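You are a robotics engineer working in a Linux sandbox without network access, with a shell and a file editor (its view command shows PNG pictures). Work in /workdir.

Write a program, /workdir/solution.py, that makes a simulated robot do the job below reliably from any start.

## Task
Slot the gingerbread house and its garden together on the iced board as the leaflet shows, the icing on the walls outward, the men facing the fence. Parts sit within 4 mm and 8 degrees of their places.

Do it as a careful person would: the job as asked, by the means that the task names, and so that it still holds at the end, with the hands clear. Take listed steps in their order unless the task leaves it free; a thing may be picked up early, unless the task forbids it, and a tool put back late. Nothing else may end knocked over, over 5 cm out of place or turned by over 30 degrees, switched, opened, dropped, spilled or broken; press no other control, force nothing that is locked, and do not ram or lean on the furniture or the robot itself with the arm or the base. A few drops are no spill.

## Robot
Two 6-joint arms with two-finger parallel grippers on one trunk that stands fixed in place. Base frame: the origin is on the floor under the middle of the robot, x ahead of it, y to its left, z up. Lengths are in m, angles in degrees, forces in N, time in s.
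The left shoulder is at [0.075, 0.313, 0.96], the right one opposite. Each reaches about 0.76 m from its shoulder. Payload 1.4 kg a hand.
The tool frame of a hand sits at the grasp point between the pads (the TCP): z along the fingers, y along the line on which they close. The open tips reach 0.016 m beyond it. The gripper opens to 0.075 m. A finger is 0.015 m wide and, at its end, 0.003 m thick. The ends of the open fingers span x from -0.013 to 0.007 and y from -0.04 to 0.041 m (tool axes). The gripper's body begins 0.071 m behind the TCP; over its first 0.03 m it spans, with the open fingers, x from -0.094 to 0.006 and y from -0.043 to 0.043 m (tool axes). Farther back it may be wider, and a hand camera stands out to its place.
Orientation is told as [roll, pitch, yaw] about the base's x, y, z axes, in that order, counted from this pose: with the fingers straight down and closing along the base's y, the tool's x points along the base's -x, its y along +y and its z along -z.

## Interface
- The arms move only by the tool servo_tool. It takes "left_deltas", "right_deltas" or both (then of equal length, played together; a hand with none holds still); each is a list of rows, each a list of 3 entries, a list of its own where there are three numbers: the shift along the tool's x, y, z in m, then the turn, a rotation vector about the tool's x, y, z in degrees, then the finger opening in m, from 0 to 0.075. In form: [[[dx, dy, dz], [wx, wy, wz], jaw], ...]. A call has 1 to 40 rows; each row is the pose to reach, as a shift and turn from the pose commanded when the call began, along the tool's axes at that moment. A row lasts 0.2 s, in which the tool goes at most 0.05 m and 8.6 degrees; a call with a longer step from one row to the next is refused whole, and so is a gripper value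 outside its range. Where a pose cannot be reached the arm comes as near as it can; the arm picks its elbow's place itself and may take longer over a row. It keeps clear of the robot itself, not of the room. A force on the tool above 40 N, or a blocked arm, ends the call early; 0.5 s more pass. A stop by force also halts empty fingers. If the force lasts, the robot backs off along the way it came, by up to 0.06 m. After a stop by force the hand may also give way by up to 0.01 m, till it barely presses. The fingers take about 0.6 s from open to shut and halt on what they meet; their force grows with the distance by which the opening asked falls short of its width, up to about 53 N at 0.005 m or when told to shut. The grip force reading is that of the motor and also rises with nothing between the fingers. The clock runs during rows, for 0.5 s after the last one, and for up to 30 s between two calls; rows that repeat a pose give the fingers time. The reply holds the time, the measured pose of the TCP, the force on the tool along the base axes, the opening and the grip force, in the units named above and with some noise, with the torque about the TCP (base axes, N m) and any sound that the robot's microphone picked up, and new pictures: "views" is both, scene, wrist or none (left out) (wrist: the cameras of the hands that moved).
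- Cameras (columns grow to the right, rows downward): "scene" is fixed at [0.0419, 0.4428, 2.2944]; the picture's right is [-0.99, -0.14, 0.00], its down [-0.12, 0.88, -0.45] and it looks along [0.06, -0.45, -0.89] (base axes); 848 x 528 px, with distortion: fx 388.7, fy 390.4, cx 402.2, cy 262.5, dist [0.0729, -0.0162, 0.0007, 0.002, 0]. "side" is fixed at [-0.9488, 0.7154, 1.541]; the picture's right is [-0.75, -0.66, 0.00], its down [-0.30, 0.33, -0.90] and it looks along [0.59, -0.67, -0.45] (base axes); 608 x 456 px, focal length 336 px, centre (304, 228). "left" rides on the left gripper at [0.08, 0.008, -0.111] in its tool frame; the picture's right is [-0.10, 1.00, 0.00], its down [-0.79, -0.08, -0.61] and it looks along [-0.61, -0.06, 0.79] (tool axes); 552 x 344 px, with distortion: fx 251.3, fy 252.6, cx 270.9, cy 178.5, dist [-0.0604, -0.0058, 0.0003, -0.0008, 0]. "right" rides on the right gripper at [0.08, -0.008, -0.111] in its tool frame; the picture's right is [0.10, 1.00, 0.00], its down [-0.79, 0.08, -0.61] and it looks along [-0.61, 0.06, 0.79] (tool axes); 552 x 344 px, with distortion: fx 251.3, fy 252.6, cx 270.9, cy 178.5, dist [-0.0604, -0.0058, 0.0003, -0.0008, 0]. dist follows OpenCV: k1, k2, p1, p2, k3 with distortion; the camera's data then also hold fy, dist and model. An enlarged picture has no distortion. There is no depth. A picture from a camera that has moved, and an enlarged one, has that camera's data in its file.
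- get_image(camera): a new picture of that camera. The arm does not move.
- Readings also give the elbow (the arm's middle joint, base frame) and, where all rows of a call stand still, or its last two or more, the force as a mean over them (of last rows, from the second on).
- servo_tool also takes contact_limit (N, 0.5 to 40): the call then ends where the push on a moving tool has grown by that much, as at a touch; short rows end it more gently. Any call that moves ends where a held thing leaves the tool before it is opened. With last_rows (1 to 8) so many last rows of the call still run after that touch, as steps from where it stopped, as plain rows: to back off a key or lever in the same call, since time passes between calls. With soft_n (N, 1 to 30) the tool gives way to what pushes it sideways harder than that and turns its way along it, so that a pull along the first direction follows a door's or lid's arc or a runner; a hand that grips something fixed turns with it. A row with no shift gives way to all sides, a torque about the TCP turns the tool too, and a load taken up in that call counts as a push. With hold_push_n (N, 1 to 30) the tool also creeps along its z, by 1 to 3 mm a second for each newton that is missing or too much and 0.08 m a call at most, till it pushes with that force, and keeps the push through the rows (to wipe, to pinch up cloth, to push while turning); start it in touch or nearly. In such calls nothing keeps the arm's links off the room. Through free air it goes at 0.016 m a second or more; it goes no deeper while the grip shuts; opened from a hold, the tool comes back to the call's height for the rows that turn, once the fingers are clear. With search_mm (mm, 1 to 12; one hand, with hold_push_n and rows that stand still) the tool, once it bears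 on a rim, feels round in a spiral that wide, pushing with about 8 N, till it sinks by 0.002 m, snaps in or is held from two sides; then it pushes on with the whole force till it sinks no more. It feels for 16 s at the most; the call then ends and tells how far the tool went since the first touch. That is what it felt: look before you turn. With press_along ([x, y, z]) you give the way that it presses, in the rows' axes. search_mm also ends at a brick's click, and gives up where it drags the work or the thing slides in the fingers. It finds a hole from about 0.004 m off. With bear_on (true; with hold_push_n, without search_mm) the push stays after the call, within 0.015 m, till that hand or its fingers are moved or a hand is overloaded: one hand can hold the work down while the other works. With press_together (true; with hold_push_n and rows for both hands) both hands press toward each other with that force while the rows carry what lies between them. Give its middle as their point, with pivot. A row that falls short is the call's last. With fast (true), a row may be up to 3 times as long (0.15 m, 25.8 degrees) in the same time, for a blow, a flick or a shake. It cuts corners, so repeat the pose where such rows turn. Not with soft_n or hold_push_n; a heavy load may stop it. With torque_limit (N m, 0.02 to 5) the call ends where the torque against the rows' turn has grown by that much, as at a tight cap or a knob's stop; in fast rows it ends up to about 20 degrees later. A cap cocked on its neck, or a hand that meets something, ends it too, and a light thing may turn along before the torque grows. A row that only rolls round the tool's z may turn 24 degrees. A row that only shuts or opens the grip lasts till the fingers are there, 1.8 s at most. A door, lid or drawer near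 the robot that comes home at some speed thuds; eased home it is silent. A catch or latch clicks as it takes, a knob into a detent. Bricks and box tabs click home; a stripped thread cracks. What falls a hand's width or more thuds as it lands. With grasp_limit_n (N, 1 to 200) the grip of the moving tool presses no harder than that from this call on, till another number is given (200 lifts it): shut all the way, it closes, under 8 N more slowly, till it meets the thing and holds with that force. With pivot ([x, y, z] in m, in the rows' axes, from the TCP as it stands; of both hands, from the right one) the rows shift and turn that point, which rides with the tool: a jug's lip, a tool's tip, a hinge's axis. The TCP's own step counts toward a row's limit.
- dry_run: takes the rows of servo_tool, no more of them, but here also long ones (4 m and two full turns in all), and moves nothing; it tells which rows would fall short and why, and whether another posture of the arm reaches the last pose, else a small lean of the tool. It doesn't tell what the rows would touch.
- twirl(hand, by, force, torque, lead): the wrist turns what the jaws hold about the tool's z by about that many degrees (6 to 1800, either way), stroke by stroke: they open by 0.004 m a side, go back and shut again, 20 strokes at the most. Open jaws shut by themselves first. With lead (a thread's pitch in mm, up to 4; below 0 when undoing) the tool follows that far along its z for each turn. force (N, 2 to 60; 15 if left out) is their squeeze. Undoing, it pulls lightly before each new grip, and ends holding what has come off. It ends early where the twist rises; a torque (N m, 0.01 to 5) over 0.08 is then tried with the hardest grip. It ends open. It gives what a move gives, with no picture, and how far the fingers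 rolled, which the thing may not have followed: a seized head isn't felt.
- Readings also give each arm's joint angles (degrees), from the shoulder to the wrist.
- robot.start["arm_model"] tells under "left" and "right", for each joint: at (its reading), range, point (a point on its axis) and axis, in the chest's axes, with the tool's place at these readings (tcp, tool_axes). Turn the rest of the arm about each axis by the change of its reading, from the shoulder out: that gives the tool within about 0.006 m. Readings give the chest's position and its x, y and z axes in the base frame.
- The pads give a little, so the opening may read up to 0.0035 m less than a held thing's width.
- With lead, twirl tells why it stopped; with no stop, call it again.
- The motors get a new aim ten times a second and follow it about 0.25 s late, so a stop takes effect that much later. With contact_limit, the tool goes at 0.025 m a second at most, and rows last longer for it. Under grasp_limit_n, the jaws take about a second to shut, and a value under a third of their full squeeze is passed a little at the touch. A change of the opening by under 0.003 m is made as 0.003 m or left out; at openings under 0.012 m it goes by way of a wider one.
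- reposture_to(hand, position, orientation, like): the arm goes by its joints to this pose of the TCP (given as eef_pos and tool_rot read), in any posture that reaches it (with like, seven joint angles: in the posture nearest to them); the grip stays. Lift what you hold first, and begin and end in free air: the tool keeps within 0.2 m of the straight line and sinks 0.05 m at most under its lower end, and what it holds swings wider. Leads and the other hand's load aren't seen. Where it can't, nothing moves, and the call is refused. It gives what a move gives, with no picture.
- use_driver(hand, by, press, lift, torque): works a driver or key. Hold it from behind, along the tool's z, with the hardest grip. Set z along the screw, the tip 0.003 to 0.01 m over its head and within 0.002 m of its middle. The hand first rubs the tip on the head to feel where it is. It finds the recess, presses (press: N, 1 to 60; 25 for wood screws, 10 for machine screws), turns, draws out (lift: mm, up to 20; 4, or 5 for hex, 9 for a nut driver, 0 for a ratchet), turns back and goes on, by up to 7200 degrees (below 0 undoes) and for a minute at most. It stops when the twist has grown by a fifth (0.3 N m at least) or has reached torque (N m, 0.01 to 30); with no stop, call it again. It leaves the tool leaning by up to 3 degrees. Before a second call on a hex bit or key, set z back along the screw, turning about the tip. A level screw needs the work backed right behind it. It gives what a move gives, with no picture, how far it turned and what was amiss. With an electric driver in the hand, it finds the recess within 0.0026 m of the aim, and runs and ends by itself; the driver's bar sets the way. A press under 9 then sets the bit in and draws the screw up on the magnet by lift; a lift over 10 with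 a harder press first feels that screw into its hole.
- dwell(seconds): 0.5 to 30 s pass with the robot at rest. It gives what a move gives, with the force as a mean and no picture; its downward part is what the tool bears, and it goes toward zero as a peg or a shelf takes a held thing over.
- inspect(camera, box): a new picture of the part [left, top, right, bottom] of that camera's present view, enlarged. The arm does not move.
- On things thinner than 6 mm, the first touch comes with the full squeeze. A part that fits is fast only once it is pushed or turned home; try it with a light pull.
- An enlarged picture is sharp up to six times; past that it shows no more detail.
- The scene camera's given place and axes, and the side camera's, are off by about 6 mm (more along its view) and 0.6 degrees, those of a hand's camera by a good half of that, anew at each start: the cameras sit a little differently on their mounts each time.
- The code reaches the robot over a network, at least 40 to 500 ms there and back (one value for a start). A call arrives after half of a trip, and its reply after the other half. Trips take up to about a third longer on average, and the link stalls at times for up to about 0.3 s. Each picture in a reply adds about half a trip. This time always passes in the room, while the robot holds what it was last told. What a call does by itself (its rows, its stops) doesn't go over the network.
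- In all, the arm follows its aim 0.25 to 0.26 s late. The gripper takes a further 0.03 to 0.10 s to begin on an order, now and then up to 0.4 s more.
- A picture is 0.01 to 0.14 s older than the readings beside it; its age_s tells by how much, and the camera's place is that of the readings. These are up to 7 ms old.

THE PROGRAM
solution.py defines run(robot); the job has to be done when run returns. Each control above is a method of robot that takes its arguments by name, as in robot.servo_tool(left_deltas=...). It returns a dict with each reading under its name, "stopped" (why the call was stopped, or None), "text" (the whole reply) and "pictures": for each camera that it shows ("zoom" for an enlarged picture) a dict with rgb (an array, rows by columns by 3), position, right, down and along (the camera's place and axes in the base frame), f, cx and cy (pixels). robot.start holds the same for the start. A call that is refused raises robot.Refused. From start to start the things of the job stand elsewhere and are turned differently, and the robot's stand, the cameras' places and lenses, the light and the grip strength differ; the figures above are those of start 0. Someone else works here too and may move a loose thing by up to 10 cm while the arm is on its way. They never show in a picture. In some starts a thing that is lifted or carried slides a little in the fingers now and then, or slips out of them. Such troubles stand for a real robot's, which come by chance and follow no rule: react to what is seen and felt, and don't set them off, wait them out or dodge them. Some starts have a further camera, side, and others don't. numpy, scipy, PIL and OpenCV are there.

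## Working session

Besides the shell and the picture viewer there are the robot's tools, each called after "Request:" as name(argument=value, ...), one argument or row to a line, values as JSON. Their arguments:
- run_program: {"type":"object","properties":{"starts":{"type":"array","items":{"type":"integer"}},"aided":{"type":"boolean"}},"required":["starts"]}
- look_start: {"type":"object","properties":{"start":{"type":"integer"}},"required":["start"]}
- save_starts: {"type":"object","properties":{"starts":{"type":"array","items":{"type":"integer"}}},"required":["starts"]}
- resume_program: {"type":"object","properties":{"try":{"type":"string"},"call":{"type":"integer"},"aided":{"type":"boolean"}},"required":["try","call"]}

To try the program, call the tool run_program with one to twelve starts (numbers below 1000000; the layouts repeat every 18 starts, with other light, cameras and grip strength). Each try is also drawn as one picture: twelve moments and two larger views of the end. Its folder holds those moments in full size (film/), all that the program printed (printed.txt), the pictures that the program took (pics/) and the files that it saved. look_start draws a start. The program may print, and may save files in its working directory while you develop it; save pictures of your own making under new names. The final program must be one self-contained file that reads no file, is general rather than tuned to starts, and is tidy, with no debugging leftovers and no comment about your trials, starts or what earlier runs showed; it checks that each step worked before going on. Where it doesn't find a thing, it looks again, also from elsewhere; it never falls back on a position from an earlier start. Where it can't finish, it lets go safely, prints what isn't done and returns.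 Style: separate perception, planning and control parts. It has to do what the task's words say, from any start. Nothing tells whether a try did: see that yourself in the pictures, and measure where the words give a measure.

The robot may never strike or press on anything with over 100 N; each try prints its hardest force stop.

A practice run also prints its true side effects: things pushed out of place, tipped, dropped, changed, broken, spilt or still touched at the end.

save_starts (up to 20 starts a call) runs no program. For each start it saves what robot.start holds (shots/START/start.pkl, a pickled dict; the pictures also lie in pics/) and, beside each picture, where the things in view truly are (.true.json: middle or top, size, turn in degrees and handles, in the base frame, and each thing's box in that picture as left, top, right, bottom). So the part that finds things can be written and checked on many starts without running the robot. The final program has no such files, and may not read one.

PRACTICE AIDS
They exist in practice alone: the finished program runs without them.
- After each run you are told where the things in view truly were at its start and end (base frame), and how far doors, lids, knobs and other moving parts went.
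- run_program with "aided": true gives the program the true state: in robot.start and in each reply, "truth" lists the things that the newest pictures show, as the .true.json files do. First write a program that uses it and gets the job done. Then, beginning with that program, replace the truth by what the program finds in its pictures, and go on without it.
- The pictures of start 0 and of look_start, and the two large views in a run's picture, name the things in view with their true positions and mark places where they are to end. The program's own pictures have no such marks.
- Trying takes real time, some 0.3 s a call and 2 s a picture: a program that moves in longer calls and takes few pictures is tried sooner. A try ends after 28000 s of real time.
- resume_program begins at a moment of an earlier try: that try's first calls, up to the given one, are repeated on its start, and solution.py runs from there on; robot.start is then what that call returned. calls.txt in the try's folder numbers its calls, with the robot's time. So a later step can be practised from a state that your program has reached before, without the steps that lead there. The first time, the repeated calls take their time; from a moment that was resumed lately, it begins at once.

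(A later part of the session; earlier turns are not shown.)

```bash
cd /workdir && cat src/g_job.py | head -270
```

```text
# ======================================================================================
# The job
# ======================================================================================

# How often a part may turn out not to sit in its place before it is given up.
PATIENCE = 12


class Builder:
    """Does the job step by step, checks each step, and tries again where one has not worked."""

    def __init__(self, robot):
        self.arms = {name: Arm(robot, name) for name in SIDES}
        self.world = World(self.arms)
        self.eyes, self.planner = Eyes(robot, self.world), Planner(self.world)
        self.parked, self.attempts, self.setbacks = set(), collections.Counter(), collections.Counter()

    # ---- moving about ----

    def move(self, arm, joints):
        self.parked.discard(arm)
        arm.back_out()
        arm.follow(self.planner.route(arm, arm.within_range(joints)), free=True)

    def park(self, arm):
        if arm not in self.parked:
            self.move(arm, arm.solve(pose(0.3, 0.42 * arm.side, ARM_BASE[2]) @ FINGERS_DOWN))
            self.parked.add(arm)

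    def travel(self, arm, joints):
        """Take an arm to joint angles, once the other arm is out of its way."""
        self.park(self.world.other(arm))
        self.move(arm, joints)

    def recover(self):
        """After a setback: note what has left the fingers, open them if they hold no part, and back out."""
        for arm in self.arms.values():
            if arm.jaw == 0:
                arm.rest()
            if arm.load is not None and not arm.grips(arm.pinch.width):
                self.world.lose(arm.load)
            if arm.load is None and arm.jaw == 0:
                arm.set_jaw(max(arm.opening + 0.006, 0.016))
            arm.back_out()

    def persist(self, what, step, tries):
        """Do a step, and after a setback do it again. Returns whether it has worked."""
        for number in range(tries + 1):
            try:
                if number:
                    self.recover()
                if number < tries:
                    step()
                    return True
            except Setback as setback:
                print(f"{what}: {setback}")
        return False

    # ---- finding things ----

    def look_for(self, arm, points, distance, found, tries, used=(), **wishes):
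        """Look at points from one side after another, till `found()` is true of the picture."""
        for _ in range(tries):
            self.park(self.world.other(arm))
            self.move(arm, self.planner.choose_view(arm, self.eyes.latest[arm], points, distance, used=used, **wishes))
            used = [*used, self.eyes.picture(arm).eye]
            if found():
                return True
        return False

    def find_slab(self, arm, slab, reach=0.135, turn=36 * DEG):
        eyes, points = self.eyes, apply(slab.world, slab.shape.sparse)
        if not self.look_for(arm, points, 0.36,
                             lambda: slab.found and eyes.track(arm, slab) or eyes.find(arm, slab, reach, turn), 4):
            raise Setback(f"the {slab.name} is nowhere to be seen")

    def spot(self, arm, part, centre):
        """Search the latest picture for a part that lies about, and make sure of it from another side unless it
        lies where it belongs. Returns whether it is there."""
        world, eyes = self.world, self.eyes
        if not eyes.find_loose(arm, part, centre, 0.19):
            return False
        if world.at_home(part):
            return True
        slab = world.nearest_slab(part.middle)
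        first = eyes.latest[arm].kept(slab, self.planner.hands)

        def again():
            earlier = [first] if eyes.track(arm, slab) else []
            return eyes.refit_loose(arm, part, [part.world], earlier)
        part.found = self.look_for(arm, apply(part.world, part.shape.sparse[::3]), 0.24, again, 2, [first.eye],
                                   along=part.world[:3, 2 if part.lies else 1], backdrop=slab)
        return part.found

    def find(self, part):
        """Find a part: in a slot near where it was last, or lying there, about a rack or about the board."""
        world, last = self.world, part.lost_at
        for slab, seat in ((world.board, part.goal), (world.racks[part.hand], part.home)) if last is not None else ():
            if np.linalg.norm(apply(slab.world @ seat, part.shape.middle)[:2] - last[:2]) < 0.04:
                part.parent, part.local, part.seat = slab, seat, seat
                part.found = self.examine(part) > LIKELY
                if part.found:
                    return
                part.seat = None
        fronts = [world.front_of(hand) for hand in sorted(SIDES, key=lambda hand: hand != part.hand)]
        for centre in (last, fronts[0], np.mean(fronts, axis=0), fronts[1], world.board.world[:3, 3]):
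            if centre is not None:
                centre = np.r_[centre[:2], world.floor(centre)]
                arm = self.arms[part.hand if abs(centre[1]) < 0.1 else "left" if centre[1] > 0 else "right"]

                def found():
                    self.eyes.track(arm, world.nearest_slab(centre))
                    return self.spot(arm, part, centre)
                if self.look_for(arm, centre + box_points((-0.12, -0.15, 0), (0.12, 0.15, 0), 0.04), 0.34, found, 2):
                    return
        raise Setback("it is nowhere to be seen")

    def first_look(self):
        """Learn what the pictures from the start tell: how the cameras sit, and perhaps where the board is."""
        eyes, board = self.eyes, self.world.board
        board.local = pose(0.43, 0, self.world.table + board.height)
        for arm in self.arms.values():
            eyes.calibrate(arm)
            if eyes.find(arm, board, *((0.06, 12 * DEG) if board.found else (0.18, np.pi))):
                eyes.balance_on_board(arm)

    def survey(self):
        """Find the board, the racks with the parts in their slots, and the parts that lie loose."""
        world = self.world
        for hand, arm in self.arms.items():
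            self.find_slab(arm, world.board, 0.18, np.pi)
            self.eyes.balance_on_board(arm)
            rack = world.racks[hand]
            if not rack.found:
                rack.local = pose(0.53, 0.35 * arm.side, world.table + rack.height, -90 * DEG)
            self.find_slab(arm, rack, 0.15)
        world.note_extent()
        for part in world.parts:
            if not part.found:
                self.persist(part.name, lambda: self.find(part), 2)

    def approach(self, arm, slab, target, clear):
        """Stop short of the pose `target()` and look at the slab under it, or else at the nearest one.
        Returns whether that pose is still the same."""
        before, short = target(), farther(clear, 0.02)
        self.travel(arm, arm.solve(shifted(before, short)))
        if slab is None:
            self.eyes.picture(arm)
            self.eyes.track(arm, self.world.nearest_slab(before[:3, 3]))
        elif not self.eyes.locate(arm, slab):
            self.find_slab(arm, slab)
            self.travel(arm, arm.solve(shifted(target(), short)))
            self.eyes.picture(arm)
        return near(before, target())

    # ---- sliding the board and the racks ----

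    def slide(self, slab, way):
        """Pinch a slab and slide it along a way, or as far along it as one grip reaches."""
        for part in self.planner.in_the_way(slab, self.planner.stages(slab, way)):
            self.persist(part.name, lambda: self.stow(part), 3)
        self.empty_hands()
        _, arm, grip, width, opening, count, key = self.planner.choose_handle(slab, self.planner.stages(slab, way))
        arm.jaw = opening
        if not self.approach(arm, slab, lambda: slab.world @ grip, UP * 0.035):
            raise Setback(f"the {slab.name} has been moved")
        try:
            arm.reach_in(slab.world @ grip, UP * 0.035, (opening - width) / 3)
            arm.shut(width, SLAB_GRIP_FORCE if width > THICK * MM else 18)
        except Setback:
            self.planner.failed_handles[key] += 1
            raise
        grip = inverse(slab.world) @ arm.tool.world
        try:
            arm.drag(self.planner.stages(slab, way)[1:count] @ grip)
        finally:
            now = arm.tool.world @ inverse(grip)
            slab.local = pose(*now[:2, 3], slab.world[2, 3], yaw_of(now))
            self.world.estimator.loosen(slab, 0.01, 4 * DEG)
        arm.set_jaw(opening)
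        arm.way_out = shifted(arm.tool.world, UP * 0.055)
        arm.back_out()
        if not self.eyes.locate(arm, slab):
            self.find_slab(arm, slab)

    def arrange(self, slab, slack=0.022):
        """Slide a slab to where the arms reach all of it."""
        for _ in range(3):
            way = self.planner.working_place(slab, slack)
            if way is not None:
                self.slide(slab, way)

    def restore(self, rack):
        """Slide a rack back to where it lay, as far as the board leaves room."""
        for _ in range(3):
            short = (rack.lay_at - rack.world)[:2, 3]
            if short[0] > 0.012 and np.linalg.norm(short) > 0.025:
                self.slide(rack, [shifted(rack.world, [short[0], 0, 0])])

    # ---- getting a part into a hand ----

    def grasp(self, part, grip, firmly=True):
        """Pinch a part where it is, or just cage it."""
        if grip is None:
            raise Setback("no grip reaches it")
        arm, pinch, eyes, planned = grip.arm, grip.pinch, self.eyes, part.world
        arm.jaw = grip.opening

        def approach():
            if not self.approach(arm, part.parent, lambda: part.world @ grip.pose, part.world[:3, :3] @ pinch.clear):
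                raise Setback("it has been moved")
        approach()
        if not (eyes.refit_loose(arm, part, [part.world]) if part.seat is None else eyes.refit_seated(arm, part)):
            if part.seat is None or self.examine(part) < DOUBTFUL:
                self.world.lose(part)
                raise Setback("it is not where it was")
            approach()
        if not near(planned, part.world, 25, 15):
            raise Setback("it lies differently")
        lift = part.world[:3, 2] * (part.kind.rise + 0.01) if part.fitted else UP * 0.045
        play, self.attempts[part] = (grip.opening - pinch.width) / 4, 0
        if part.fitted:
            self.world.disturb(part)
        try:
            arm.reach_in(part.world @ grip.pose, part.world[:3, :3] @ pinch.clear, play, pinch.dip)
            arm.take(part, grip, firmly)
        except Setback:
            if not part.fitted:
                self.world.lose(part)
            raise
        arm.way_out = shifted(arm.tool.world, lift)

    def pick_up(self, part, goals):
        """Take a part in the best grip for the goals. If there is none, make room for the fingers and try later."""
        world, planner = self.world, self.planner
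        world.back = max(world.back, part.middle[0] + 0.06)
        grip = planner.direct_grip(part, goals) or planner.any_grip(part, goals)
        if grip is None and part.seat is None:
            other = world.neighbour(part)
            if other is not None and other.fitted:
                self.stow(other)
            elif other is not None:
                self.grasp(other, planner.any_grip(other))
                self.put_down(world.holder(other))
                self.find(other)
            world.lose(part)
        self.grasp(part, grip)

    def watch(self, arm, later):
        """Bring the other hand's camera to where it sees the held part from the side, clear of the holding hand
        now and at a later pose. Returns that arm, or None if there is no such place."""
        watcher, points = self.world.other(arm), apply(arm.load.world, arm.load.shape.sparse[::3])
        try:
            watcher.jaw = WIDE_OPEN
            self.move(watcher, self.planner.choose_view(
                watcher, self.eyes.latest[watcher], points, 0.28, arm.tool.world[:3, 1],
                avoid=[Body("hand", GRIPPER, later)], backdrop=self.world.board))
        except Setback:
            return None
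        return watcher

    def align(self, arm, watcher, slab):
        if not self.eyes.align(arm, watcher, arm.load, slab):
            self.find_slab(self.world.other(arm), slab)
            raise Setback(f"the {slab.name} was out of sight")

    def show(self, arm):
        """Show the held part to the other hand's camera, to see how it sits in the fingers."""
```

```bash
cd /workdir && cat src/g_job.py | tail -n +271
```

```text
        self.travel(arm, self.planner.choose_showing(arm))
        self.align(arm, self.watch(arm, arm.tool.world), self.world.board)

    def hand_over(self, giver, goals):
        part, taker = giver.load, self.world.other(giver)
        self.show(giver)
        meeting, grip = self.planner.choose_meeting(giver, goals)
        self.travel(giver, giver.solve(meeting @ inverse(giver.held)))
        taker.jaw, clear = grip.opening, part.world[:3, :3] @ grip.pinch.clear
        self.move(taker, taker.solve(shifted(part.world @ grip.pose, farther(clear, PASSING))))
        self.eyes.refit_held(taker, part)
        taker.reach_in(part.world @ grip.pose, clear, (grip.opening - grip.pinch.width) / 4)
        taker.take(part, grip)
        giver.load, taker.way_out = None, None
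        giver.set_jaw(giver.pinch.openings[0])
        giver.way_out = shifted(giver.tool.world, part.world[:3, :3] @ farther(giver.pinch.clear, PASSING))
        giver.back_out()

    def fetch(self, part, slab, place):
        """Get a part into a hand that can put it in a place on a slab. Returns that arm, and the place as it suits."""
        world, planner, places = self.world, self.planner, place @ part.kind.turns
        self.empty_hands(part)
        for _ in range(4):
            if not part.found:
                self.find(part)
            if world.holder(part) is None:
                self.pick_up(part, slab.world @ places)
            arm = world.holder(part)
            if arm.pinch is part.kind.pinch:
                goal = planner.choose_goal(arm, part, inverse(arm.held), slab.world @ places, 2)
                if goal is not None:
                    return arm, places[goal[1]]
            if part.lies:
                self.lay(part, world.racks[arm.name], planner.choose_layover(arm, slab.world @ places))
            elif slab is world.board and self.attempts[part]:
                self.stow(part)
            else:
                self.hand_over(arm, slab.world @ places)
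        raise Setback("no hand holds it the right way")

    # ---- putting it in ----

    def bring_over(self, seating):
        """Bring a held part over its place, and see how it sits in the fingers. The other hand's camera sees that
        best: at the place itself if the part faces it there, or else on the way. Returns that arm if it stays."""
        arm, part = seating.arm, seating.part
        height = part.kind.rise + 0.008
        faces = seating.slab is self.world.board and abs(seating.tool(0)[1, 1]) > 0.7
        if not faces:
            self.show(arm)
        seating.slant = self.planner.choose_slant(seating, self.attempts[part])
        self.attempts[part] += 1
        self.travel(arm, arm.solve(seating.start(height)))
        watcher = self.watch(arm, seating.tool(0)) if faces else None
        self.align(arm, watcher, seating.slab)
        if np.linalg.norm(gap(arm.tool.world, seating.start(height))[:3]) > 0.03:
            raise Setback(f"the {seating.slab.name} has been moved")
        return watcher

    def work_in(self, seating, watcher):
        """Work a held part home. Where the feel leaves a doubt, look, and try again by what that shows.
        Returns the arm that watches, if any."""
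        arm, part = seating.arm, seating.part
        for _ in range(3):
            if seating.work_home() and not (part.kind.pegged and seating.final):
                return watcher
            if part.shape is RIDGE_STICK or seating.height() > 0.016:
                raise Setback("it does not go in")
            arm.rest()
            if watcher is None and not part.lies:
                watcher = self.watch(arm, arm.way_out)
            self.align(arm, watcher, seating.slab)
            if seating.lies_home():
                return watcher
        raise Setback("it does not go all the way in")

    def carry(self, part, slab, place):
        """Take a part, work it into a place on a slab and let go of it. Returns the arm that watches, if any."""
        arm, goal = self.fetch(part, slab, place)
        seating = Seating(arm, part, slab, goal)
        watcher = self.bring_over(seating)
        arm.way_out = shifted(seating.start(part.kind.rise), UP * 0.005)
        if seating.final:
            self.world.disturb(part)
        watcher = self.work_in(seating, watcher)
        self.let_go(seating)
        return watcher

    def let_go(self, seating):
        """Leave a part that is home standing straight. A biscuit comes to rest in a cage, so that it does not tip."""
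        arm, part, pinch = seating.arm, seating.part, seating.arm.pinch
        seating.set_straight()
        if pinch.thin and arm.jaw != CAGE:
            arm.set_jaw(CAGE)
            seating.set_straight()
        arm.set_jaw(self.planner.widest(part, pinch, arm.tool.world, pinch.room + 0.002) or pinch.openings[-1])
        arm.load, part.parent, part.local, part.seat = None, seating.slab, seating.goal, seating.goal
        arm.way_out = shifted(arm.tool.world, part.world[:3, :3] @ farther(pinch.clear, 0.015))
        arm.back_out()

    def lay(self, part, rack, place):
        """Put a part on a rack or in one of its slots."""
        self.carry(part, rack, place)
        if part.lies:
            part.local, part.seat = place, None

    def stow(self, part):
        self.lay(part, self.world.racks[part.hand], part.home)

    def put_down(self, arm):
        """Lay the held part down wherever there is room."""
        spot = self.planner.choose_spot(arm)
        self.travel(arm, arm.solve(shifted(spot, UP * 0.04)))
        arm.way_out = arm.tool.world
        arm.line(spot, pace=0.005)
        arm.set_jaw(arm.pinch.openings[0])
        self.world.lose(arm.load)
        arm.back_out()

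    def empty_hands(self, keep=None):
        for part in self.world.parts:
            if part is not keep and self.world.holder(part) is not None:
                self.persist(part.name, lambda: self.stow(part), 1)
            if part is not keep and self.world.holder(part) is not None:
                self.put_down(self.world.holder(part))

    def uncover(self, part):
        """Take off what lies on a part."""
        for other in self.world.upon(part)[::-1]:
            if other.fitted:
                self.uncover(other)
                self.stow(other)

    # ---- checking ----

    def examine(self, part):
        """Look how a part sits in its seat, from up to three sides. Returns how well it is seen there."""
        eyes, arm, seen = self.eyes, self.planner.free_arms(part.hand)[0], []

        def settled():
            if eyes.track(arm, part.parent):
                seen.append((eyes.examine(arm, part), part.local))
            return bool(seen) and (seen[-1][0] > LIKELY and part.sits() or len(seen) > 1 and highest(seen)[0] > LIKELY)
        self.look_for(arm, apply(part.world, part.shape.sparse[::3]), 0.24, settled, 3,
                      along=part.world[:3, 2 if part.lies else 1], backdrop=part.parent)
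        if not seen:
            self.find_slab(arm, part.parent)
            raise Setback(f"the {part.parent.name} was out of sight")
        score, part.local = highest(seen)
        return score

    def straighten(self, part):
        """Bring a part that leans or has shifted in its seat back there. A biscuit is just nudged, not pinched."""
        board, seat = self.world.board, part.seat
        self.grasp(part, self.planner.direct_grip(part, board.world @ seat[None]), not part.kind.pinch.thin)
        self.let_go(Seating(self.world.holder(part), part, board, seat))

    def confirm(self, arm):
        """Check the pending parts on the board of which the arm's latest picture leaves no doubt."""
        for part in self.world.pending():
            part.checked = part.fitted and self.eyes.confirm(arm, part)

    def review(self):
        """Look once more at all parts that later work may have disturbed, to check them."""
        world, eyes, board = self.world, self.eyes, self.world.board
        for part in world.parts:
            part.checked = False
        for arm in self.arms.values():
            points = [apply(part.world, part.shape.sparse[::12]) for part in world.pending()]
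            if points and self.look_for(arm, np.vstack(points), 0.3, lambda: eyes.locate(arm, board), 2, backdrop=board):
                self.confirm(arm)

    # ---- the whole ----

    def put_in(self, part):
        """Put a part in its place on the board. A grip that has not done it in several attempts is made anew."""
        world = self.world
        self.uncover(part)
        if world.holder(part) is not None and self.attempts[part] > 4:
            self.stow(part)
        for slab in (world.racks[part.hand], world.board) if world.holder(part) is None else ():
            self.persist(slab.name, lambda: self.arrange(slab, 0.04), 2)
        if not any(self.planner.can_place(arm, part, world.goals(part)) for arm in self.arms.values()):
            self.arrange(world.board, 0.01)
            raise Setback("no hand reaches its place")
        watcher = self.carry(part, world.board, part.goal)
        if watcher is not None and self.eyes.locate(watcher, world.board):
            self.confirm(watcher)

    def advance(self, part):
        """Do the next thing that a part needs: put it in, look at it, and take it out again or set it straight."""
        world = self.world
        if not part.found:
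            self.find(part)
        if not part.fitted:
            self.put_in(part)
        if part.checked:
            return
        if self.examine(part) < DOUBTFUL:
            world.lose(part)
            raise Setback("it is not in its place")
        if not part.is_down():
            self.uncover(part)
            self.empty_hands()
            self.pick_up(part, world.goals(part))
            raise Setback("it is not down in its place")
        part.checked = part.sits()
        if not part.checked and not set(part.rests_on) & set(self.due()):
            self.straighten(part)

    def due(self):
        """The pending parts, but for those that are in their places and will not sit any better."""
        return [part for part in self.world.pending() if not part.fitted or self.setbacks[part] < PATIENCE]

    def work_through(self):
        """Work on the first part that is due, till none is. Returns False if one of them cannot be put in."""
        self.setbacks.clear()
        while self.due():
            part = self.due()[0]
            if self.setbacks[part] >= PATIENCE:
                return False
            self.persist(part.name, lambda: self.advance(part), 1)
            self.setbacks[part] += 0 if part.checked else 1 if part.found else 2
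        return True

    def build(self):
        """Do the job. Returns the parts that are not known to sit in their places."""
        world = self.world
        self.first_look()
        if self.persist("survey", self.survey, 3):
            for slab in world.slabs[::-1]:
                self.persist(slab.name, lambda: self.arrange(slab), 5)
            for _ in range(4):
                if not self.work_through() or not world.disturbed:
                    break
                world.disturbed = False
                self.persist("review", self.review, 3)
        return world.pending()

    def tidy_up(self):
        """Let go of everything, slide the racks back and take the hands away."""
        self.persist("hands", self.empty_hands, 2)
        for rack in self.world.racks.values():
            if rack.lay_at is not None:
                self.persist(rack.name, lambda: self.restore(rack), 3)
        for arm in self.arms.values():
            self.persist(arm.name + " arm", lambda: self.park(arm), 2)


def run(robot):
    builder = Builder(robot)
    undone = builder.build()
    builder.tidy_up()
    print("Not done: " + ", ".join(part.name for part in undone) if undone else "All parts are in their places.")
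```

```bash
cd /workdir && cat src/e_planning.py
```

```text
# ======================================================================================
# Planning
# ======================================================================================

# The room that a travelling hand keeps, and how much farther than usual it backs off from the other hand.
TRAVEL_ROOM, PASSING = 0.025, 0.03
MEETING_TURN = 60 * DEG
BERTHS = {GRIPPER: 0.04, TRUNK.shape: 0.012}
# The arms reach every slot of a rack at this x or nearer, and of the board when it lies about like this.
# Racks that are closer in than this y make room for it, but by no more than their leeway.
RACK_X, RACK_Y, RACK_LEEWAY = 0.5, {"left": 0.29, "right": -0.33}, 0.038
BOARD_X, BOARD_Y, BOARD_YAW = 0.368, -0.05, -72 * DEG

# An arm's hold on a part: `pose` is that of the tool in the part's frame, `opening` that of the fingers before it.
Grip = collections.namedtuple("Grip", "score arm pinch pose opening")
# The same for a slab, with the width between the fingers and the number of stages through which the arm can take it.
Handle = collections.namedtuple("Handle", "score arm pose width opening count key")


def best_first(scores, work_out):
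    """The best of some options, each of which scores at most so much. `work_out(number)` gives an option as a tuple
    that begins with its true score, or None if it will not do."""
    best = None
    for number in np.argsort(-scores):
        if scores[number] <= (best[0] if best else -np.inf):
            break
        best = highest([best, work_out(number)])
    return best


def farther(way, by):
    return way + by * unit(way)


def sway(points):
    """By how much more a tilt of the hand swings points on it than it does the finger tips."""
    return np.clip(1 - points[:, 2] / 0.025, 1, 4)


class Planner:
    """Chooses grips, viewpoints and routes that the arms can reach and that keep clear of everything."""

    def __init__(self, world):
        self.world, self.random = world, np.random.default_rng(0)
        self.hands, self.failed_handles = [arm.tool for arm in world.arms.values()], collections.Counter()

    def room(self, points, skip=(), more=()):
        """How far each point is from the nearest thing, the table or the back of the work area; 4 cm at most."""
        world, flat = self.world, points.reshape(-1, 3)
        height = flat[:, 2] - world.table
        room = np.minimum(height - world.unseen, world.back + height / 4 - flat[:, 0]).clip(max=0.04)
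        for body in [*world.scene(), world.cradle, TRUNK, *more]:
            if body not in skip:
                local, (low, high) = apply(inverse(body.world), flat), body.shape.box
                outside, berth = np.maximum(low - local, local - high), BERTHS.get(body.shape, 0)
                near = np.flatnonzero((outside < room[:, None] + berth).all(1))
                if len(near):
                    distance = outside[near].max(1) if isinstance(body, Slab) else body.shape.distance(local[near])
                    room[near] = np.minimum(room[near], distance - berth)
        return room.reshape(points.shape[:-1])

    def ease(self, poses, points, skip, least=0.0):
        """The least room, beyond `least`, that points on the tool have at these poses, for how much they sway."""
        return ((self.room(apply(poses, points), [*skip, *self.hands]) - least) / sway(points)).min()

    def _clear(self, T, opening, lift, skip, least):
        """The ease that a hand has at a pose and on its way from there along `lift`."""
        return self.ease(shifted(np.array([T] * 3), np.outer([0, 0.4, 1], lift)), gripper_points(opening), skip, least)

    @staticmethod
    def _reach(arm, poses, lift):
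        """The arm's margin at poses of the tool and on its way from them along `lift`."""
        return np.minimum(arm.margin(arm.solve(poses)), arm.margin(arm.solve(shifted(poses, lift))))

    def free_arms(self, first):
        return sorted((arm for arm in self.world.arms.values() if arm.load is None), key=lambda arm: arm.name != first)

    # ---- taking a part and putting it in ----

    def _placing(self, arm, part, grips, goals, least):
        """For each goal and each grip, what it costs to get the part there; infinite where the margin is too small."""
        places = goals[:, None] @ grips
        margin = self._reach(arm, places, goals[0, :3, 2] * part.kind.rise)
        travel = np.abs(arm.solve(places) - arm.solve(part.world @ grips)).sum(-1)
        upright = goals[:, None, :3, 2] @ goals[0, :3, 2]
        return np.where(margin > least, np.maximum(16 - margin, 0) + 0.5 * travel + 30 * (1 - upright), np.inf)

    def choose_goal(self, arm, part, grip, goals, leeway=0):
        """Of the goals for a part in this grip, the best that the arm reaches: (score, number), or None."""
        pinch, rise = part.kind.pinch, goals[0, :3, 2] * part.kind.rise
        scores = -self._placing(arm, part, grip[None], goals, 2 - leeway)[:, 0]

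        def work_out(number):
            room = min(self._clear(goals[number] @ grip, opening, rise, [part], pinch.room - 2 * leeway * MM)
                       for opening in (pinch.openings[-1], pinch.width)[:1 if pinch.thin else 2])
            return (scores[number] - 1200 * max(0.005 - room, 0), number) if room > 0 else None
        return best_first(scores, work_out)

    def can_place(self, arm, part, goals):
        """Whether an arm could put a part at one of the goals, if it had the right grip on it."""
        grips = part.kind.pinch.grips
        costs = self._placing(arm, part, grips, goals, 1).min(0)
        return any(self.choose_goal(arm, part, grips[k], goals, 1) for k in np.argsort(costs) if costs[k] < np.inf)

    def widest(self, part, pinch, T, least):
        """The widest opening with which the fingers have room at a pose and on their way to it, or None."""
        lift = part.world[:3, :3] @ pinch.clear
        if self._clear(T, pinch.width, lift, [part], least) > 0:
            return next((each for each in pinch.openings if self._clear(T, each, lift, [part], least) > 0), None)

    def choose_grip(self, arm, part, pinch, sequel, costs=0):
        """The best grip of a pinch for taking a part, or None. `sequel(pose)` tells what a grip costs later on, as a
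        tuple that begins with a score of -costs at most, or None if the grip leads nowhere."""
        picks = part.world @ pinch.grips
        margin = np.minimum(arm.margin(arm.solve(picks)), self._reach(arm, picks, part.world[:3, :3] @ pinch.clear) + 3)
        scores = np.where((margin > 2) & (picks[:, 2, 2] < 0.2), np.minimum(margin, 16) - pinch.costs, -np.inf)

        def work_out(number):
            opening = self.widest(part, pinch, picks[number], pinch.room)
            later = opening and sequel(pinch.grips[number])
            return later and Grip(scores[number] + later[0], arm, pinch, pinch.grips[number], opening)
        return best_first(scores - costs, work_out)

    def placing_grip(self, arm, part, goals, leeway=0):
        pinch = part.kind.pinch
        return self.choose_grip(arm, part, pinch, lambda grip: self.choose_goal(arm, part, grip, goals, leeway),
                                self._placing(arm, part, pinch.grips, goals, 2 - leeway).min(0))

    def direct_grip(self, part, goals):
        """A grip that takes a part and also puts it at one of the goals, by its own hand if that can. Or None."""
        return next(filter(None, (self.placing_grip(arm, part, goals, leeway)
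                                  for leeway in (0, 1) for arm in self.free_arms(part.hand))), None)

    def any_grip(self, part, goals=None):
        """A grip that takes a part, or None. With goals, one from which it can be brought into a grip for them."""
        def sequel(arm, pinch, grip):
            if part.lies or goals is None:
                return (0,)
            takings = next(self._takings(part, Grip(0, arm, pinch, grip, None), goals), None)
            return takings and takings[0]
        return highest(self.choose_grip(arm, part, pinch, functools.partial(sequel, arm, pinch))
                       for arm in self.free_arms(part.hand) for pinch in part.kind.pinches)

    # ---- changing the grip ----

    @staticmethod
    def _between_hands(A, first, B, second, axes=np.eye(3)):
        """The ease between two open hands at these poses in their pinches, as one or the other comes or goes."""
        points, tree = gripper_points(first.openings[0]), gripper_tree(second.openings[0])
        ways = farther(first.clear, PASSING), -farther(second.clear, PASSING)
        poses = shifted(np.array([A] * 5), np.vstack([np.zeros(3), *ways, *np.divide(ways, 3)]) @ axes.T)
        distance, nearest = tree.query(apply(inverse(B) @ poses, points), distance_upper_bound=0.06)
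        return (distance / np.maximum(sway(points), sway(tree.data).take(nearest, mode="clip"))).min()

    def _takings(self, part, given, goals):
        """The grips in which the other hand can take a part from a given grip, as a ranked list for each pinch.
        First come those for putting it in at one of the goals. Then, if the giving hand can do that, those that
        leave it the top of the part, or else those that leave it the foot."""
        taker, (own, *others) = self.world.other(given.arm), part.kind.pinches
        if not self.can_place(given.arm, part, goals):
            others.sort(key=lambda each: -each.way[2])
        for rank, pinch in enumerate([own, *others]):
            poses, costs = pinch.grips[::2], pinch.costs[::2]
            costs = costs + (self._placing(taker, part, poses, goals, 2).min(0) / 3 if pinch is own else 4 + 4 * rank)
            eases = ((self._between_hands(given.pose, given.pinch, poses[k], pinch), k)
                     for k in np.argsort(costs)[:36] if costs[k] < np.inf)
            grips = ranked(Grip(700 * min(ease - 0.015, 0) - costs[k], taker, pinch, poses[k], pinch.openings[0])
                           for ease, k in eases if ease > 0.006)
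            suits = (grip for grip in grips if pinch is not own or self.choose_goal(taker, part, grip.pose, goals))
            grips = list(itertools.islice(suits, 8))
            if grips:
                yield grips

    def _meeting(self, part, given, taken):
        """The best pose in the air between the arms for a part to go from one grip to another: (score, pose, taken)."""
        grips, count = (given, taken), 30000
        poses = np.array([np.eye(4)] * count)
        poses[:, :3, :3] = Rotation.from_quat(self.random.standard_normal((count, 4))).as_matrix()
        poses[:, :3, 3] = self.random.uniform([0.3, -0.1, 0.16], [0.42, 0.1, 0.3], (count, 3)) + self.world.table * UP
        poses, margins = poses @ pose(*-part.shape.middle), np.full(count, 16.0)
        for _, arm, pinch, grip, _ in grips:
            reach = self._reach(arm, poses @ grip, poses[:, :3, :3] @ farther(pinch.clear, PASSING))
            usable = (reach > 8) & (np.abs(arm.solve(poses @ grip)[:, 0]) < MEETING_TURN)
            poses, margins = poses[usable], np.minimum(margins, reach)[usable]
        joints = {grip.arm: grip.arm.solve(poses @ grip.pose) for grip in grips}
        first, second = (forearm(arm.side, angles) for arm, angles in joints.items())
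        apart = np.linalg.norm(first[:, :, None] - second[:, None], axis=-1).min((1, 2), initial=1)
        travel = sum(np.abs(angles - arm.joints).sum(1) for arm, angles in joints.items())
        scores = np.where(apart > 0.13, taken.score + margins - 1.5 * travel, -np.inf)
        scores[np.argsort(-scores)[60:]] = -np.inf

        def work_out(number):
            T = poses[number]
            A, B = (tool_pose(arm.side, angles[number] - arm.offsets) for arm, angles in joints.items())
            by_motors = self._between_hands(A, given.pinch, B, taken.pinch, T[:3, :3])
            points = np.vstack([part.shape.sparse, *(apply(each.pose, gripper_points(each.opening)) for each in grips)])
            if by_motors > 0.004 and self.room(apply(T, points), [part, *self.hands]).min() > TRAVEL_ROOM:
                return scores[number] - 1000 * max(0.008 - by_motors, 0), T, taken
        return best_first(scores, work_out)

    def choose_meeting(self, giver, goals):
        """A pose of the held part in the air and the grip in which the other hand takes it there: if it can be,
        one for the goals, or one from which the part can be handed back for them."""
        part = giver.load
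        given = Grip(0, giver, giver.pinch, inverse(giver.held), giver.pinch.openings[0])

        def leads_on(meeting):
            grip = meeting[2]
            return grip.pinch is part.kind.pinch or any(each.pinch is part.kind.pinch and self._meeting(part, grip, each)
                                                        for each in next(self._takings(part, grip, goals), ()))
        for grips in self._takings(part, given, goals):
            meetings = ranked(filter(None, (self._meeting(part, given, grip) for grip in grips)))
            if meetings:
                return next(filter(leads_on, meetings), meetings[0])[1:]
        raise Setback("there is no way to hand it over")

    def choose_layover(self, arm, goals):
        """A place on the arm's rack where it can lay the held part down, to take it again for one of the goals."""
        part, rack, best = arm.load, self.world.racks[arm.name], None
        there = copy.copy(part)
        there.parent = rack
        for there.local in (shifted(placed(arm.side * x, y, 0, yaw), part.home[2, 3] * UP)
                            for y in (-160, -30, -90, -190) for x in (30, 90, -20) for yaw in range(0, 360, 30)):
            if self.room(apply(there.world, part.shape.sparse), [part, rack, *self.hands]).min() > 0.015:
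                goal = self.choose_goal(arm, part, inverse(arm.held), there.world @ part.kind.turns)
                grip = goal and self.placing_grip(arm, there, goals)
                best = highest([best, grip and (goal[0] + grip.score, there.local)])
            if best and best[0] > 8:
                break
        if best is None:
            raise Setback("there is no place to take a new grip on it")
        return best[1]

    def choose_spot(self, arm):
        """A pose of the tool that leaves the held part just over a free piece of a rack, or else of the table."""
        world, count, points = self.world, 2500, self.hand_points(arm)
        poses, (left, right) = self._tilted_poses(count), (world.front_of(hand)[1] for hand in SIDES)
        poses[:, :2, 3] = self.random.uniform([0.33, right - 0.06], [0.54, left + 0.06], (count, 2))
        floors = [world.support(T[:3, 3]) for T in poses]
        heights = 0.003 - apply(poses, points)[..., 2].min(1)
        poses[:, 2, 3] = heights + [world.floor(T[:3, 3]) for T in poses]
        costs = [0.05 if slab is None else np.inf if slab is world.board else 0 for slab in floors]
        scores = np.where(self._reach(arm, poses, UP * 0.05) > 8, -heights - costs, -np.inf)

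        def work_out(number):
            room = self.room(apply(shifted(poses[number], UP * 0.03), points), [arm.load, *self.hands]).min()
            return (scores[number] - 4 * max(0.03 - room, 0), poses[number]) if room > 0.014 else None
        spot = best_first(scores, work_out)
        if spot is None:
            raise Setback("there is no room to put it down")
        return spot[1]

    def _tilted_poses(self, count):
        """Poses of the tool at the origin, at random, with the fingers more or less down."""
        angles = self.random.uniform([-25, -60, -180], [25, 25, 180], (count, 3))
        poses = np.array([FINGERS_DOWN] * count)
        poses[:, :3, :3] = Rotation.from_euler("xyz", angles, degrees=True).as_matrix() @ FINGERS_DOWN[:3, :3]
        return poses

    def choose_slant(self, seating, attempt):
        """The slant at which a held part best enters its opening; at a later attempt the next best that will do."""
        arm, part = seating.arm, seating.part
        hand, skip = self.hand_points(arm), [part, seating.slab, *part.rests_on]

        def worth(slant):
            poses = np.array([seating.slanted(slant, part.kind.entry + up, 1.25) for up in (0, 0.012)])
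            margin, room = arm.margin(arm.solve(poses)).min(), self.ease(poses, hand, skip)
            seen = np.abs(slant.ways @ arm.held[0, :3]).max(initial=0)
            return min(margin, 10) + min(2 * room / MM, 10) + 4 * seen if margin > 2 and room > 0 else margin - 30
        options = ranked((worth(slant), slant) for slant in part.kind.slants[::-1])
        usable = [slant for value, slant in options if value > options[0][0] - 8]
        return usable[attempt % len(usable)]

    # ---- sliding the board and the racks ----

    def working_place(self, slab, slack):
        """The way to a place at which the arms reach all of a slab, or None if it lies within `slack` of that."""
        world, (x, y, z), yaw = self.world, slab.world[:3, 3], yaw_of(slab.world)
        if slab is not world.board:
            hand = next(hand for hand in SIDES if world.racks[hand] is slab)
            aside = np.clip(RACK_Y[hand], *(slab.lay_at[1, 3] + np.array([-1, 1]) * RACK_LEEWAY))
            inward, outward = max(x - RACK_X, 0), max(SIDES[hand] * (aside - y), 0)
            return [pose(x - inward, y + SIDES[hand] * outward, z, yaw)] if max(inward, outward) > slack else None
        racks = list(world.racks.values())
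        middles = np.linspace(*(rack.world[:3, 3] for rack in racks), 200)
        middles[:, 0], middles[:, 2] = max(BOARD_X, world.front + 0.01), z
        free = np.min([rack.shape.distance(apply(inverse(rack.world), middles)) for rack in racks], axis=0)
        middle = middles[np.argmax(np.minimum(free, 0.178) - 0.05 * np.abs(middles[:, 1] - BOARD_Y))]
        if np.abs([x - middle[0] - 0.005, y - middle[1], 0.3 * wrap(yaw - BOARD_YAW)]).max() < slack:
            return None
        return [pose(*middle, turn) for turn in (yaw, BOARD_YAW)]

    @staticmethod
    def stages(slab, way):
        """Poses of a slab, a short step apart, from where it lies through the poses of a way."""
        poses = [slab.world]
        for goal in way:
            start = poses[-1]
            shift, turn = goal[:3, 3] - start[:3, 3], wrap(yaw_of(goal) - yaw_of(start))
            count = 1 + int(max(np.linalg.norm(shift) / 0.015, abs(turn) / (8 * DEG)))
            poses += [pose(*(start[:3, 3] + shift * k / count), yaw_of(start) + turn * k / count)
                      for k in range(1, count + 1)]
        return np.array(poses)

    def in_the_way(self, slab, stages):
        """The loose things that sliding a slab would push, drag or set rolling."""
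        things = []
        for part in self.world.parts:
            if part.found and part.seat is None and part.parent in (None, *self.world.slabs) and not self.world.at_home(part):
                rides = part.shape is ROOF and part.parent is slab and part.world[2, 2] > np.cos(4 * DEG)
                local = apply(np.linalg.inv(stages), apply(part.world, part.shape.sparse))[..., :2]
                outside = np.maximum(slab.shape.box[0, :2] - local, local - slab.shape.box[1, :2]).max(-1)
                if outside.min() < 0.015 and not rides:
                    things.append(part)
        return things

    def choose_handle(self, slab, stages):
        """A hold by which to slide a slab through the stages, or through as many of them as can be."""
        options = []
        for x, y, width, tips in slab.handles:
            opening = width + (0.005 if tips < 0 else 0.02)
            if tips > 0 and self.room(apply(slab.world, np.array([[x, y, tips]])), [slab])[0] > 0:
                continue
            off_centre = np.linalg.norm([x, y] - slab.shape.box[:, :2].mean(0))
            for heading, lean in itertools.product((0, np.pi), np.arange(-45, 46, 7.5) * DEG):
                grip = pose(x, y, 0, heading) @ pose(pitch=lean) @ FINGERS_DOWN
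                grip[2, 3] = tips - apply(grip, gripper_points(opening))[:, 2].min()
                for arm in self.free_arms("left"):
                    margins, key = self._reach(arm, stages @ grip, UP * 0.05), (slab, arm, x, y)
                    count = int(np.cumprod(margins > 6).sum())
                    if count > min(3, len(stages) - 1):
                        score = (100 * count / len(stages) + min(margins[:count].min(), 20) - 0.15 * abs(lean) / DEG
                                 - 60 * off_centre + 100 * width - 15 * self.failed_handles[key])
                        options.append(Handle(score, arm, grip, width, opening, count, key))
        riders = [body for body in self.world.scene() if body.hangs_on(slab)]
        for each in ranked(options):
            if self._clear(stages[0] @ each.pose, each.opening, UP * 0.05, [slab], 0.002) > 0 and all(
                    self._clear(T @ each.pose, each.opening, UP * 0.05, riders, 0.004) > 0
                    for T in stages[:each.count:3]):
                return each
        raise Setback(f"no hand gets a hold on the {slab.name}")

    # ---- looking and moving about ----

    def choose_showing(self, arm):
        """Joint angles at which the held part hangs clear over the front of the board and faces the other hand."""
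        x, y, z = self.world.board.world[:3, 3] + [-0.05, 0.07 * arm.side, 0]
        poses = np.array([pose(x, y, z + up, -arm.side * turn * DEG, -lean * DEG) @ FINGERS_DOWN
                          for up in (0.12, 0.15, 0.18, 0.21) for lean in (10, 25, 40) for turn in (0, 25)])
        room = self.room(apply(poses, self.hand_points(arm)), [arm.load, *self.hands]).min(1)
        return arm.solve(poses[np.argmax(np.minimum(arm.margin(arm.solve(poses)), 12) + 600 * room)])

    def choose_view(self, arm, lens, points, distance, along=UP, used=(), avoid=(), backdrop=None):
        """Joint angles from which the camera sees most of the points, from about this distance, from a new side,
        as nearly as may be along a line, and with enough of a slab as a backdrop."""
        random, count, centre = self.random, 8000, points.mean(0)
        poses = self._tilted_poses(count)
        rays = unit(random.uniform([-0.6, -0.5, 1], [0.6, 0, 1], (count, 3))) * distance
        aims = apply(arm.camera.local, rays * random.uniform(0.8, 1.2, (count, 1)))
        poses[:, :3, 3] = centre - (poses[:, :3, :3] @ aims[..., None])[..., 0]
        other = self.world.other(arm)
        poses = poses[(arm.margin(arm.solve(poses)) > 7) & (arm.side * (poses[:, 1, 3] - other.tool.world[1, 3]) > 0.07)]
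        poses = poses[self.apart(arm, arm.solve(poses)) > 0.04]
        hand, skip = self.hand_points(arm), [arm.tool, arm.load]
        poses = poses[self.room(apply(poses, hand[::12]), skip, avoid).min(1, initial=1) > TRAVEL_ROOM]
        joints, cameras = arm.solve(poses), poses @ arm.camera.local
        sight = unit(centre - cameras[:, :3, 3])

        def shown(targets):
            return lens.shows(lens.pixels(apply(np.linalg.inv(cameras), targets)), 15)
        seen = shown(points)
        score = 0.5 * np.abs(sight @ along) - 0.03 * np.abs(joints - arm.joints).sum(1) - (sight[:, 2] > -0.4)
        if backdrop is not None:
            score += 0.7 * rising(shown(apply(backdrop.world, backdrop.shape.sparse)).mean(1), 0.1, 0.6)
        for earlier in used:
            score -= 0.5 * rising(sight @ unit(centre - earlier), np.cos(25 * DEG), 1)
        blockers = [body for body in self.world.scene()
                    if body not in (arm.tool, other.load) and not isinstance(body, Slab)]
        order = np.argsort(-score - seen.mean(1))[:300]
        score = [score[k] + (seen[k] & ~hidden(cameras[k, :3, 3], points, blockers)).mean() for k in order]
        for k in order[np.argsort(score)[::-1]]:
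            if self.room(apply(poses[k], hand), skip, avoid).min() > TRAVEL_ROOM:
                return joints[k]
        raise Setback("there is no place to look from")

    def apart(self, arm, joints):
        """For an array of joint angles, about how much room there is between the arm and the other one."""
        def spine(side, joints):
            hand = apply(tool_pose(side, joints), np.array([[-44, 0, -130], [-44, 0, -80], [85, 0, -122]]) * MM)
            return np.concatenate([forearm(side, joints), hand], -2)
        other = self.world.other(arm)
        offsets = spine(arm.side, joints)[:, :, None] - spine(other.side, other.joints)
        return np.linalg.norm(offsets, axis=-1).min((1, 2), initial=1) - 0.09

    @staticmethod
    def hand_points(arm):
        """Points over the gripper and over what it holds, in the tool's frame."""
        points = gripper_points(max(arm.jaw, arm.opening))[::2]
        if arm.load is None:
            return points
        return np.vstack([points, apply(arm.held, arm.load.shape.sparse)])

    def route(self, arm, goal):
        """Joint angles, a set for each row, that lead to the goal over everything in the way."""
        ends, points = np.array([arm.joints, goal]), self.hand_points(arm)
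        skip = [arm.load, arm.tool]
        poses = tool_pose(arm.side, ends)
        at_ends = apply(poses, points)
        room_at_ends = self.room(at_ends, skip)
        inward = unit((ARM_BASE * [1, arm.side, 1] - poses[:, :3, 3]) * [1, 1, 0])

        def by_way_of(shifts):
            over = arm.within_range(joint_angles(arm.side, shifted(poses, shifts)))
            path = self._rows(arm, [ends[0], *over, ends[1]])
            along = apply(tool_pose(arm.side, np.vstack([path, (path[1:] + path[:-1]) / 2])), points)
            room = self.room(along, skip)
            wanted = (room_at_ends[:, None] + 0.3 * np.linalg.norm(along - at_ends[:, None], axis=-1)).min(0)
            off_trunk = trunk_room(arm.side, np.vstack([ends, path]) - arm.offsets)
            slack = min((room - np.minimum(wanted, TRAVEL_ROOM)).min(), off_trunk.min() - min(*off_trunk[:2], 0.015))
            return (slack, path) if room.min() > min(room_at_ends.min(), 0.004) - 0.002 else None

        detours, best = [(0, 0, 0), (4, 0, 0), (3, 5, 0), (9, 0, 0), (6, 0, 5), (12, 0, 3), (10, 0, 9)], None
        for pair in sorted(itertools.product(detours, detours), key=np.sum):
            up, back, home = np.array(pair).T[..., None] / 100
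            best = highest([best, by_way_of(up * UP - back * poses[:, :3, 2] + home * inward)])
            if best and best[0] > -0.002:
                break
        for _ in range(0 if best else 100):
            best = highest([best, by_way_of(self.random.normal(0.04 * UP, 0.06, (2, 3)))])
            if best and best[0] > -0.005:
                break
        if best is None:
            raise Setback("there is no clear way")
        return best[1]

    @staticmethod
    def _rows(arm, corners):
        rows = []
        for start, end in zip(corners, corners[1:]):
            poses = tool_pose(arm.side, np.linspace(start, end, 9))
            steps = np.array([gap(A, B) for A, B in zip(poses, poses[1:])])
            count = 8 * max(np.linalg.norm(steps[:, :3], axis=1).max() / 0.03,
                            np.linalg.norm(steps[:, 3:], axis=1).max() / (6.5 * DEG))
            rows += list(np.linspace(start, end, int(count + 0.95) + 1)[1:])
        return np.array(rows + [corners[-1]])
```

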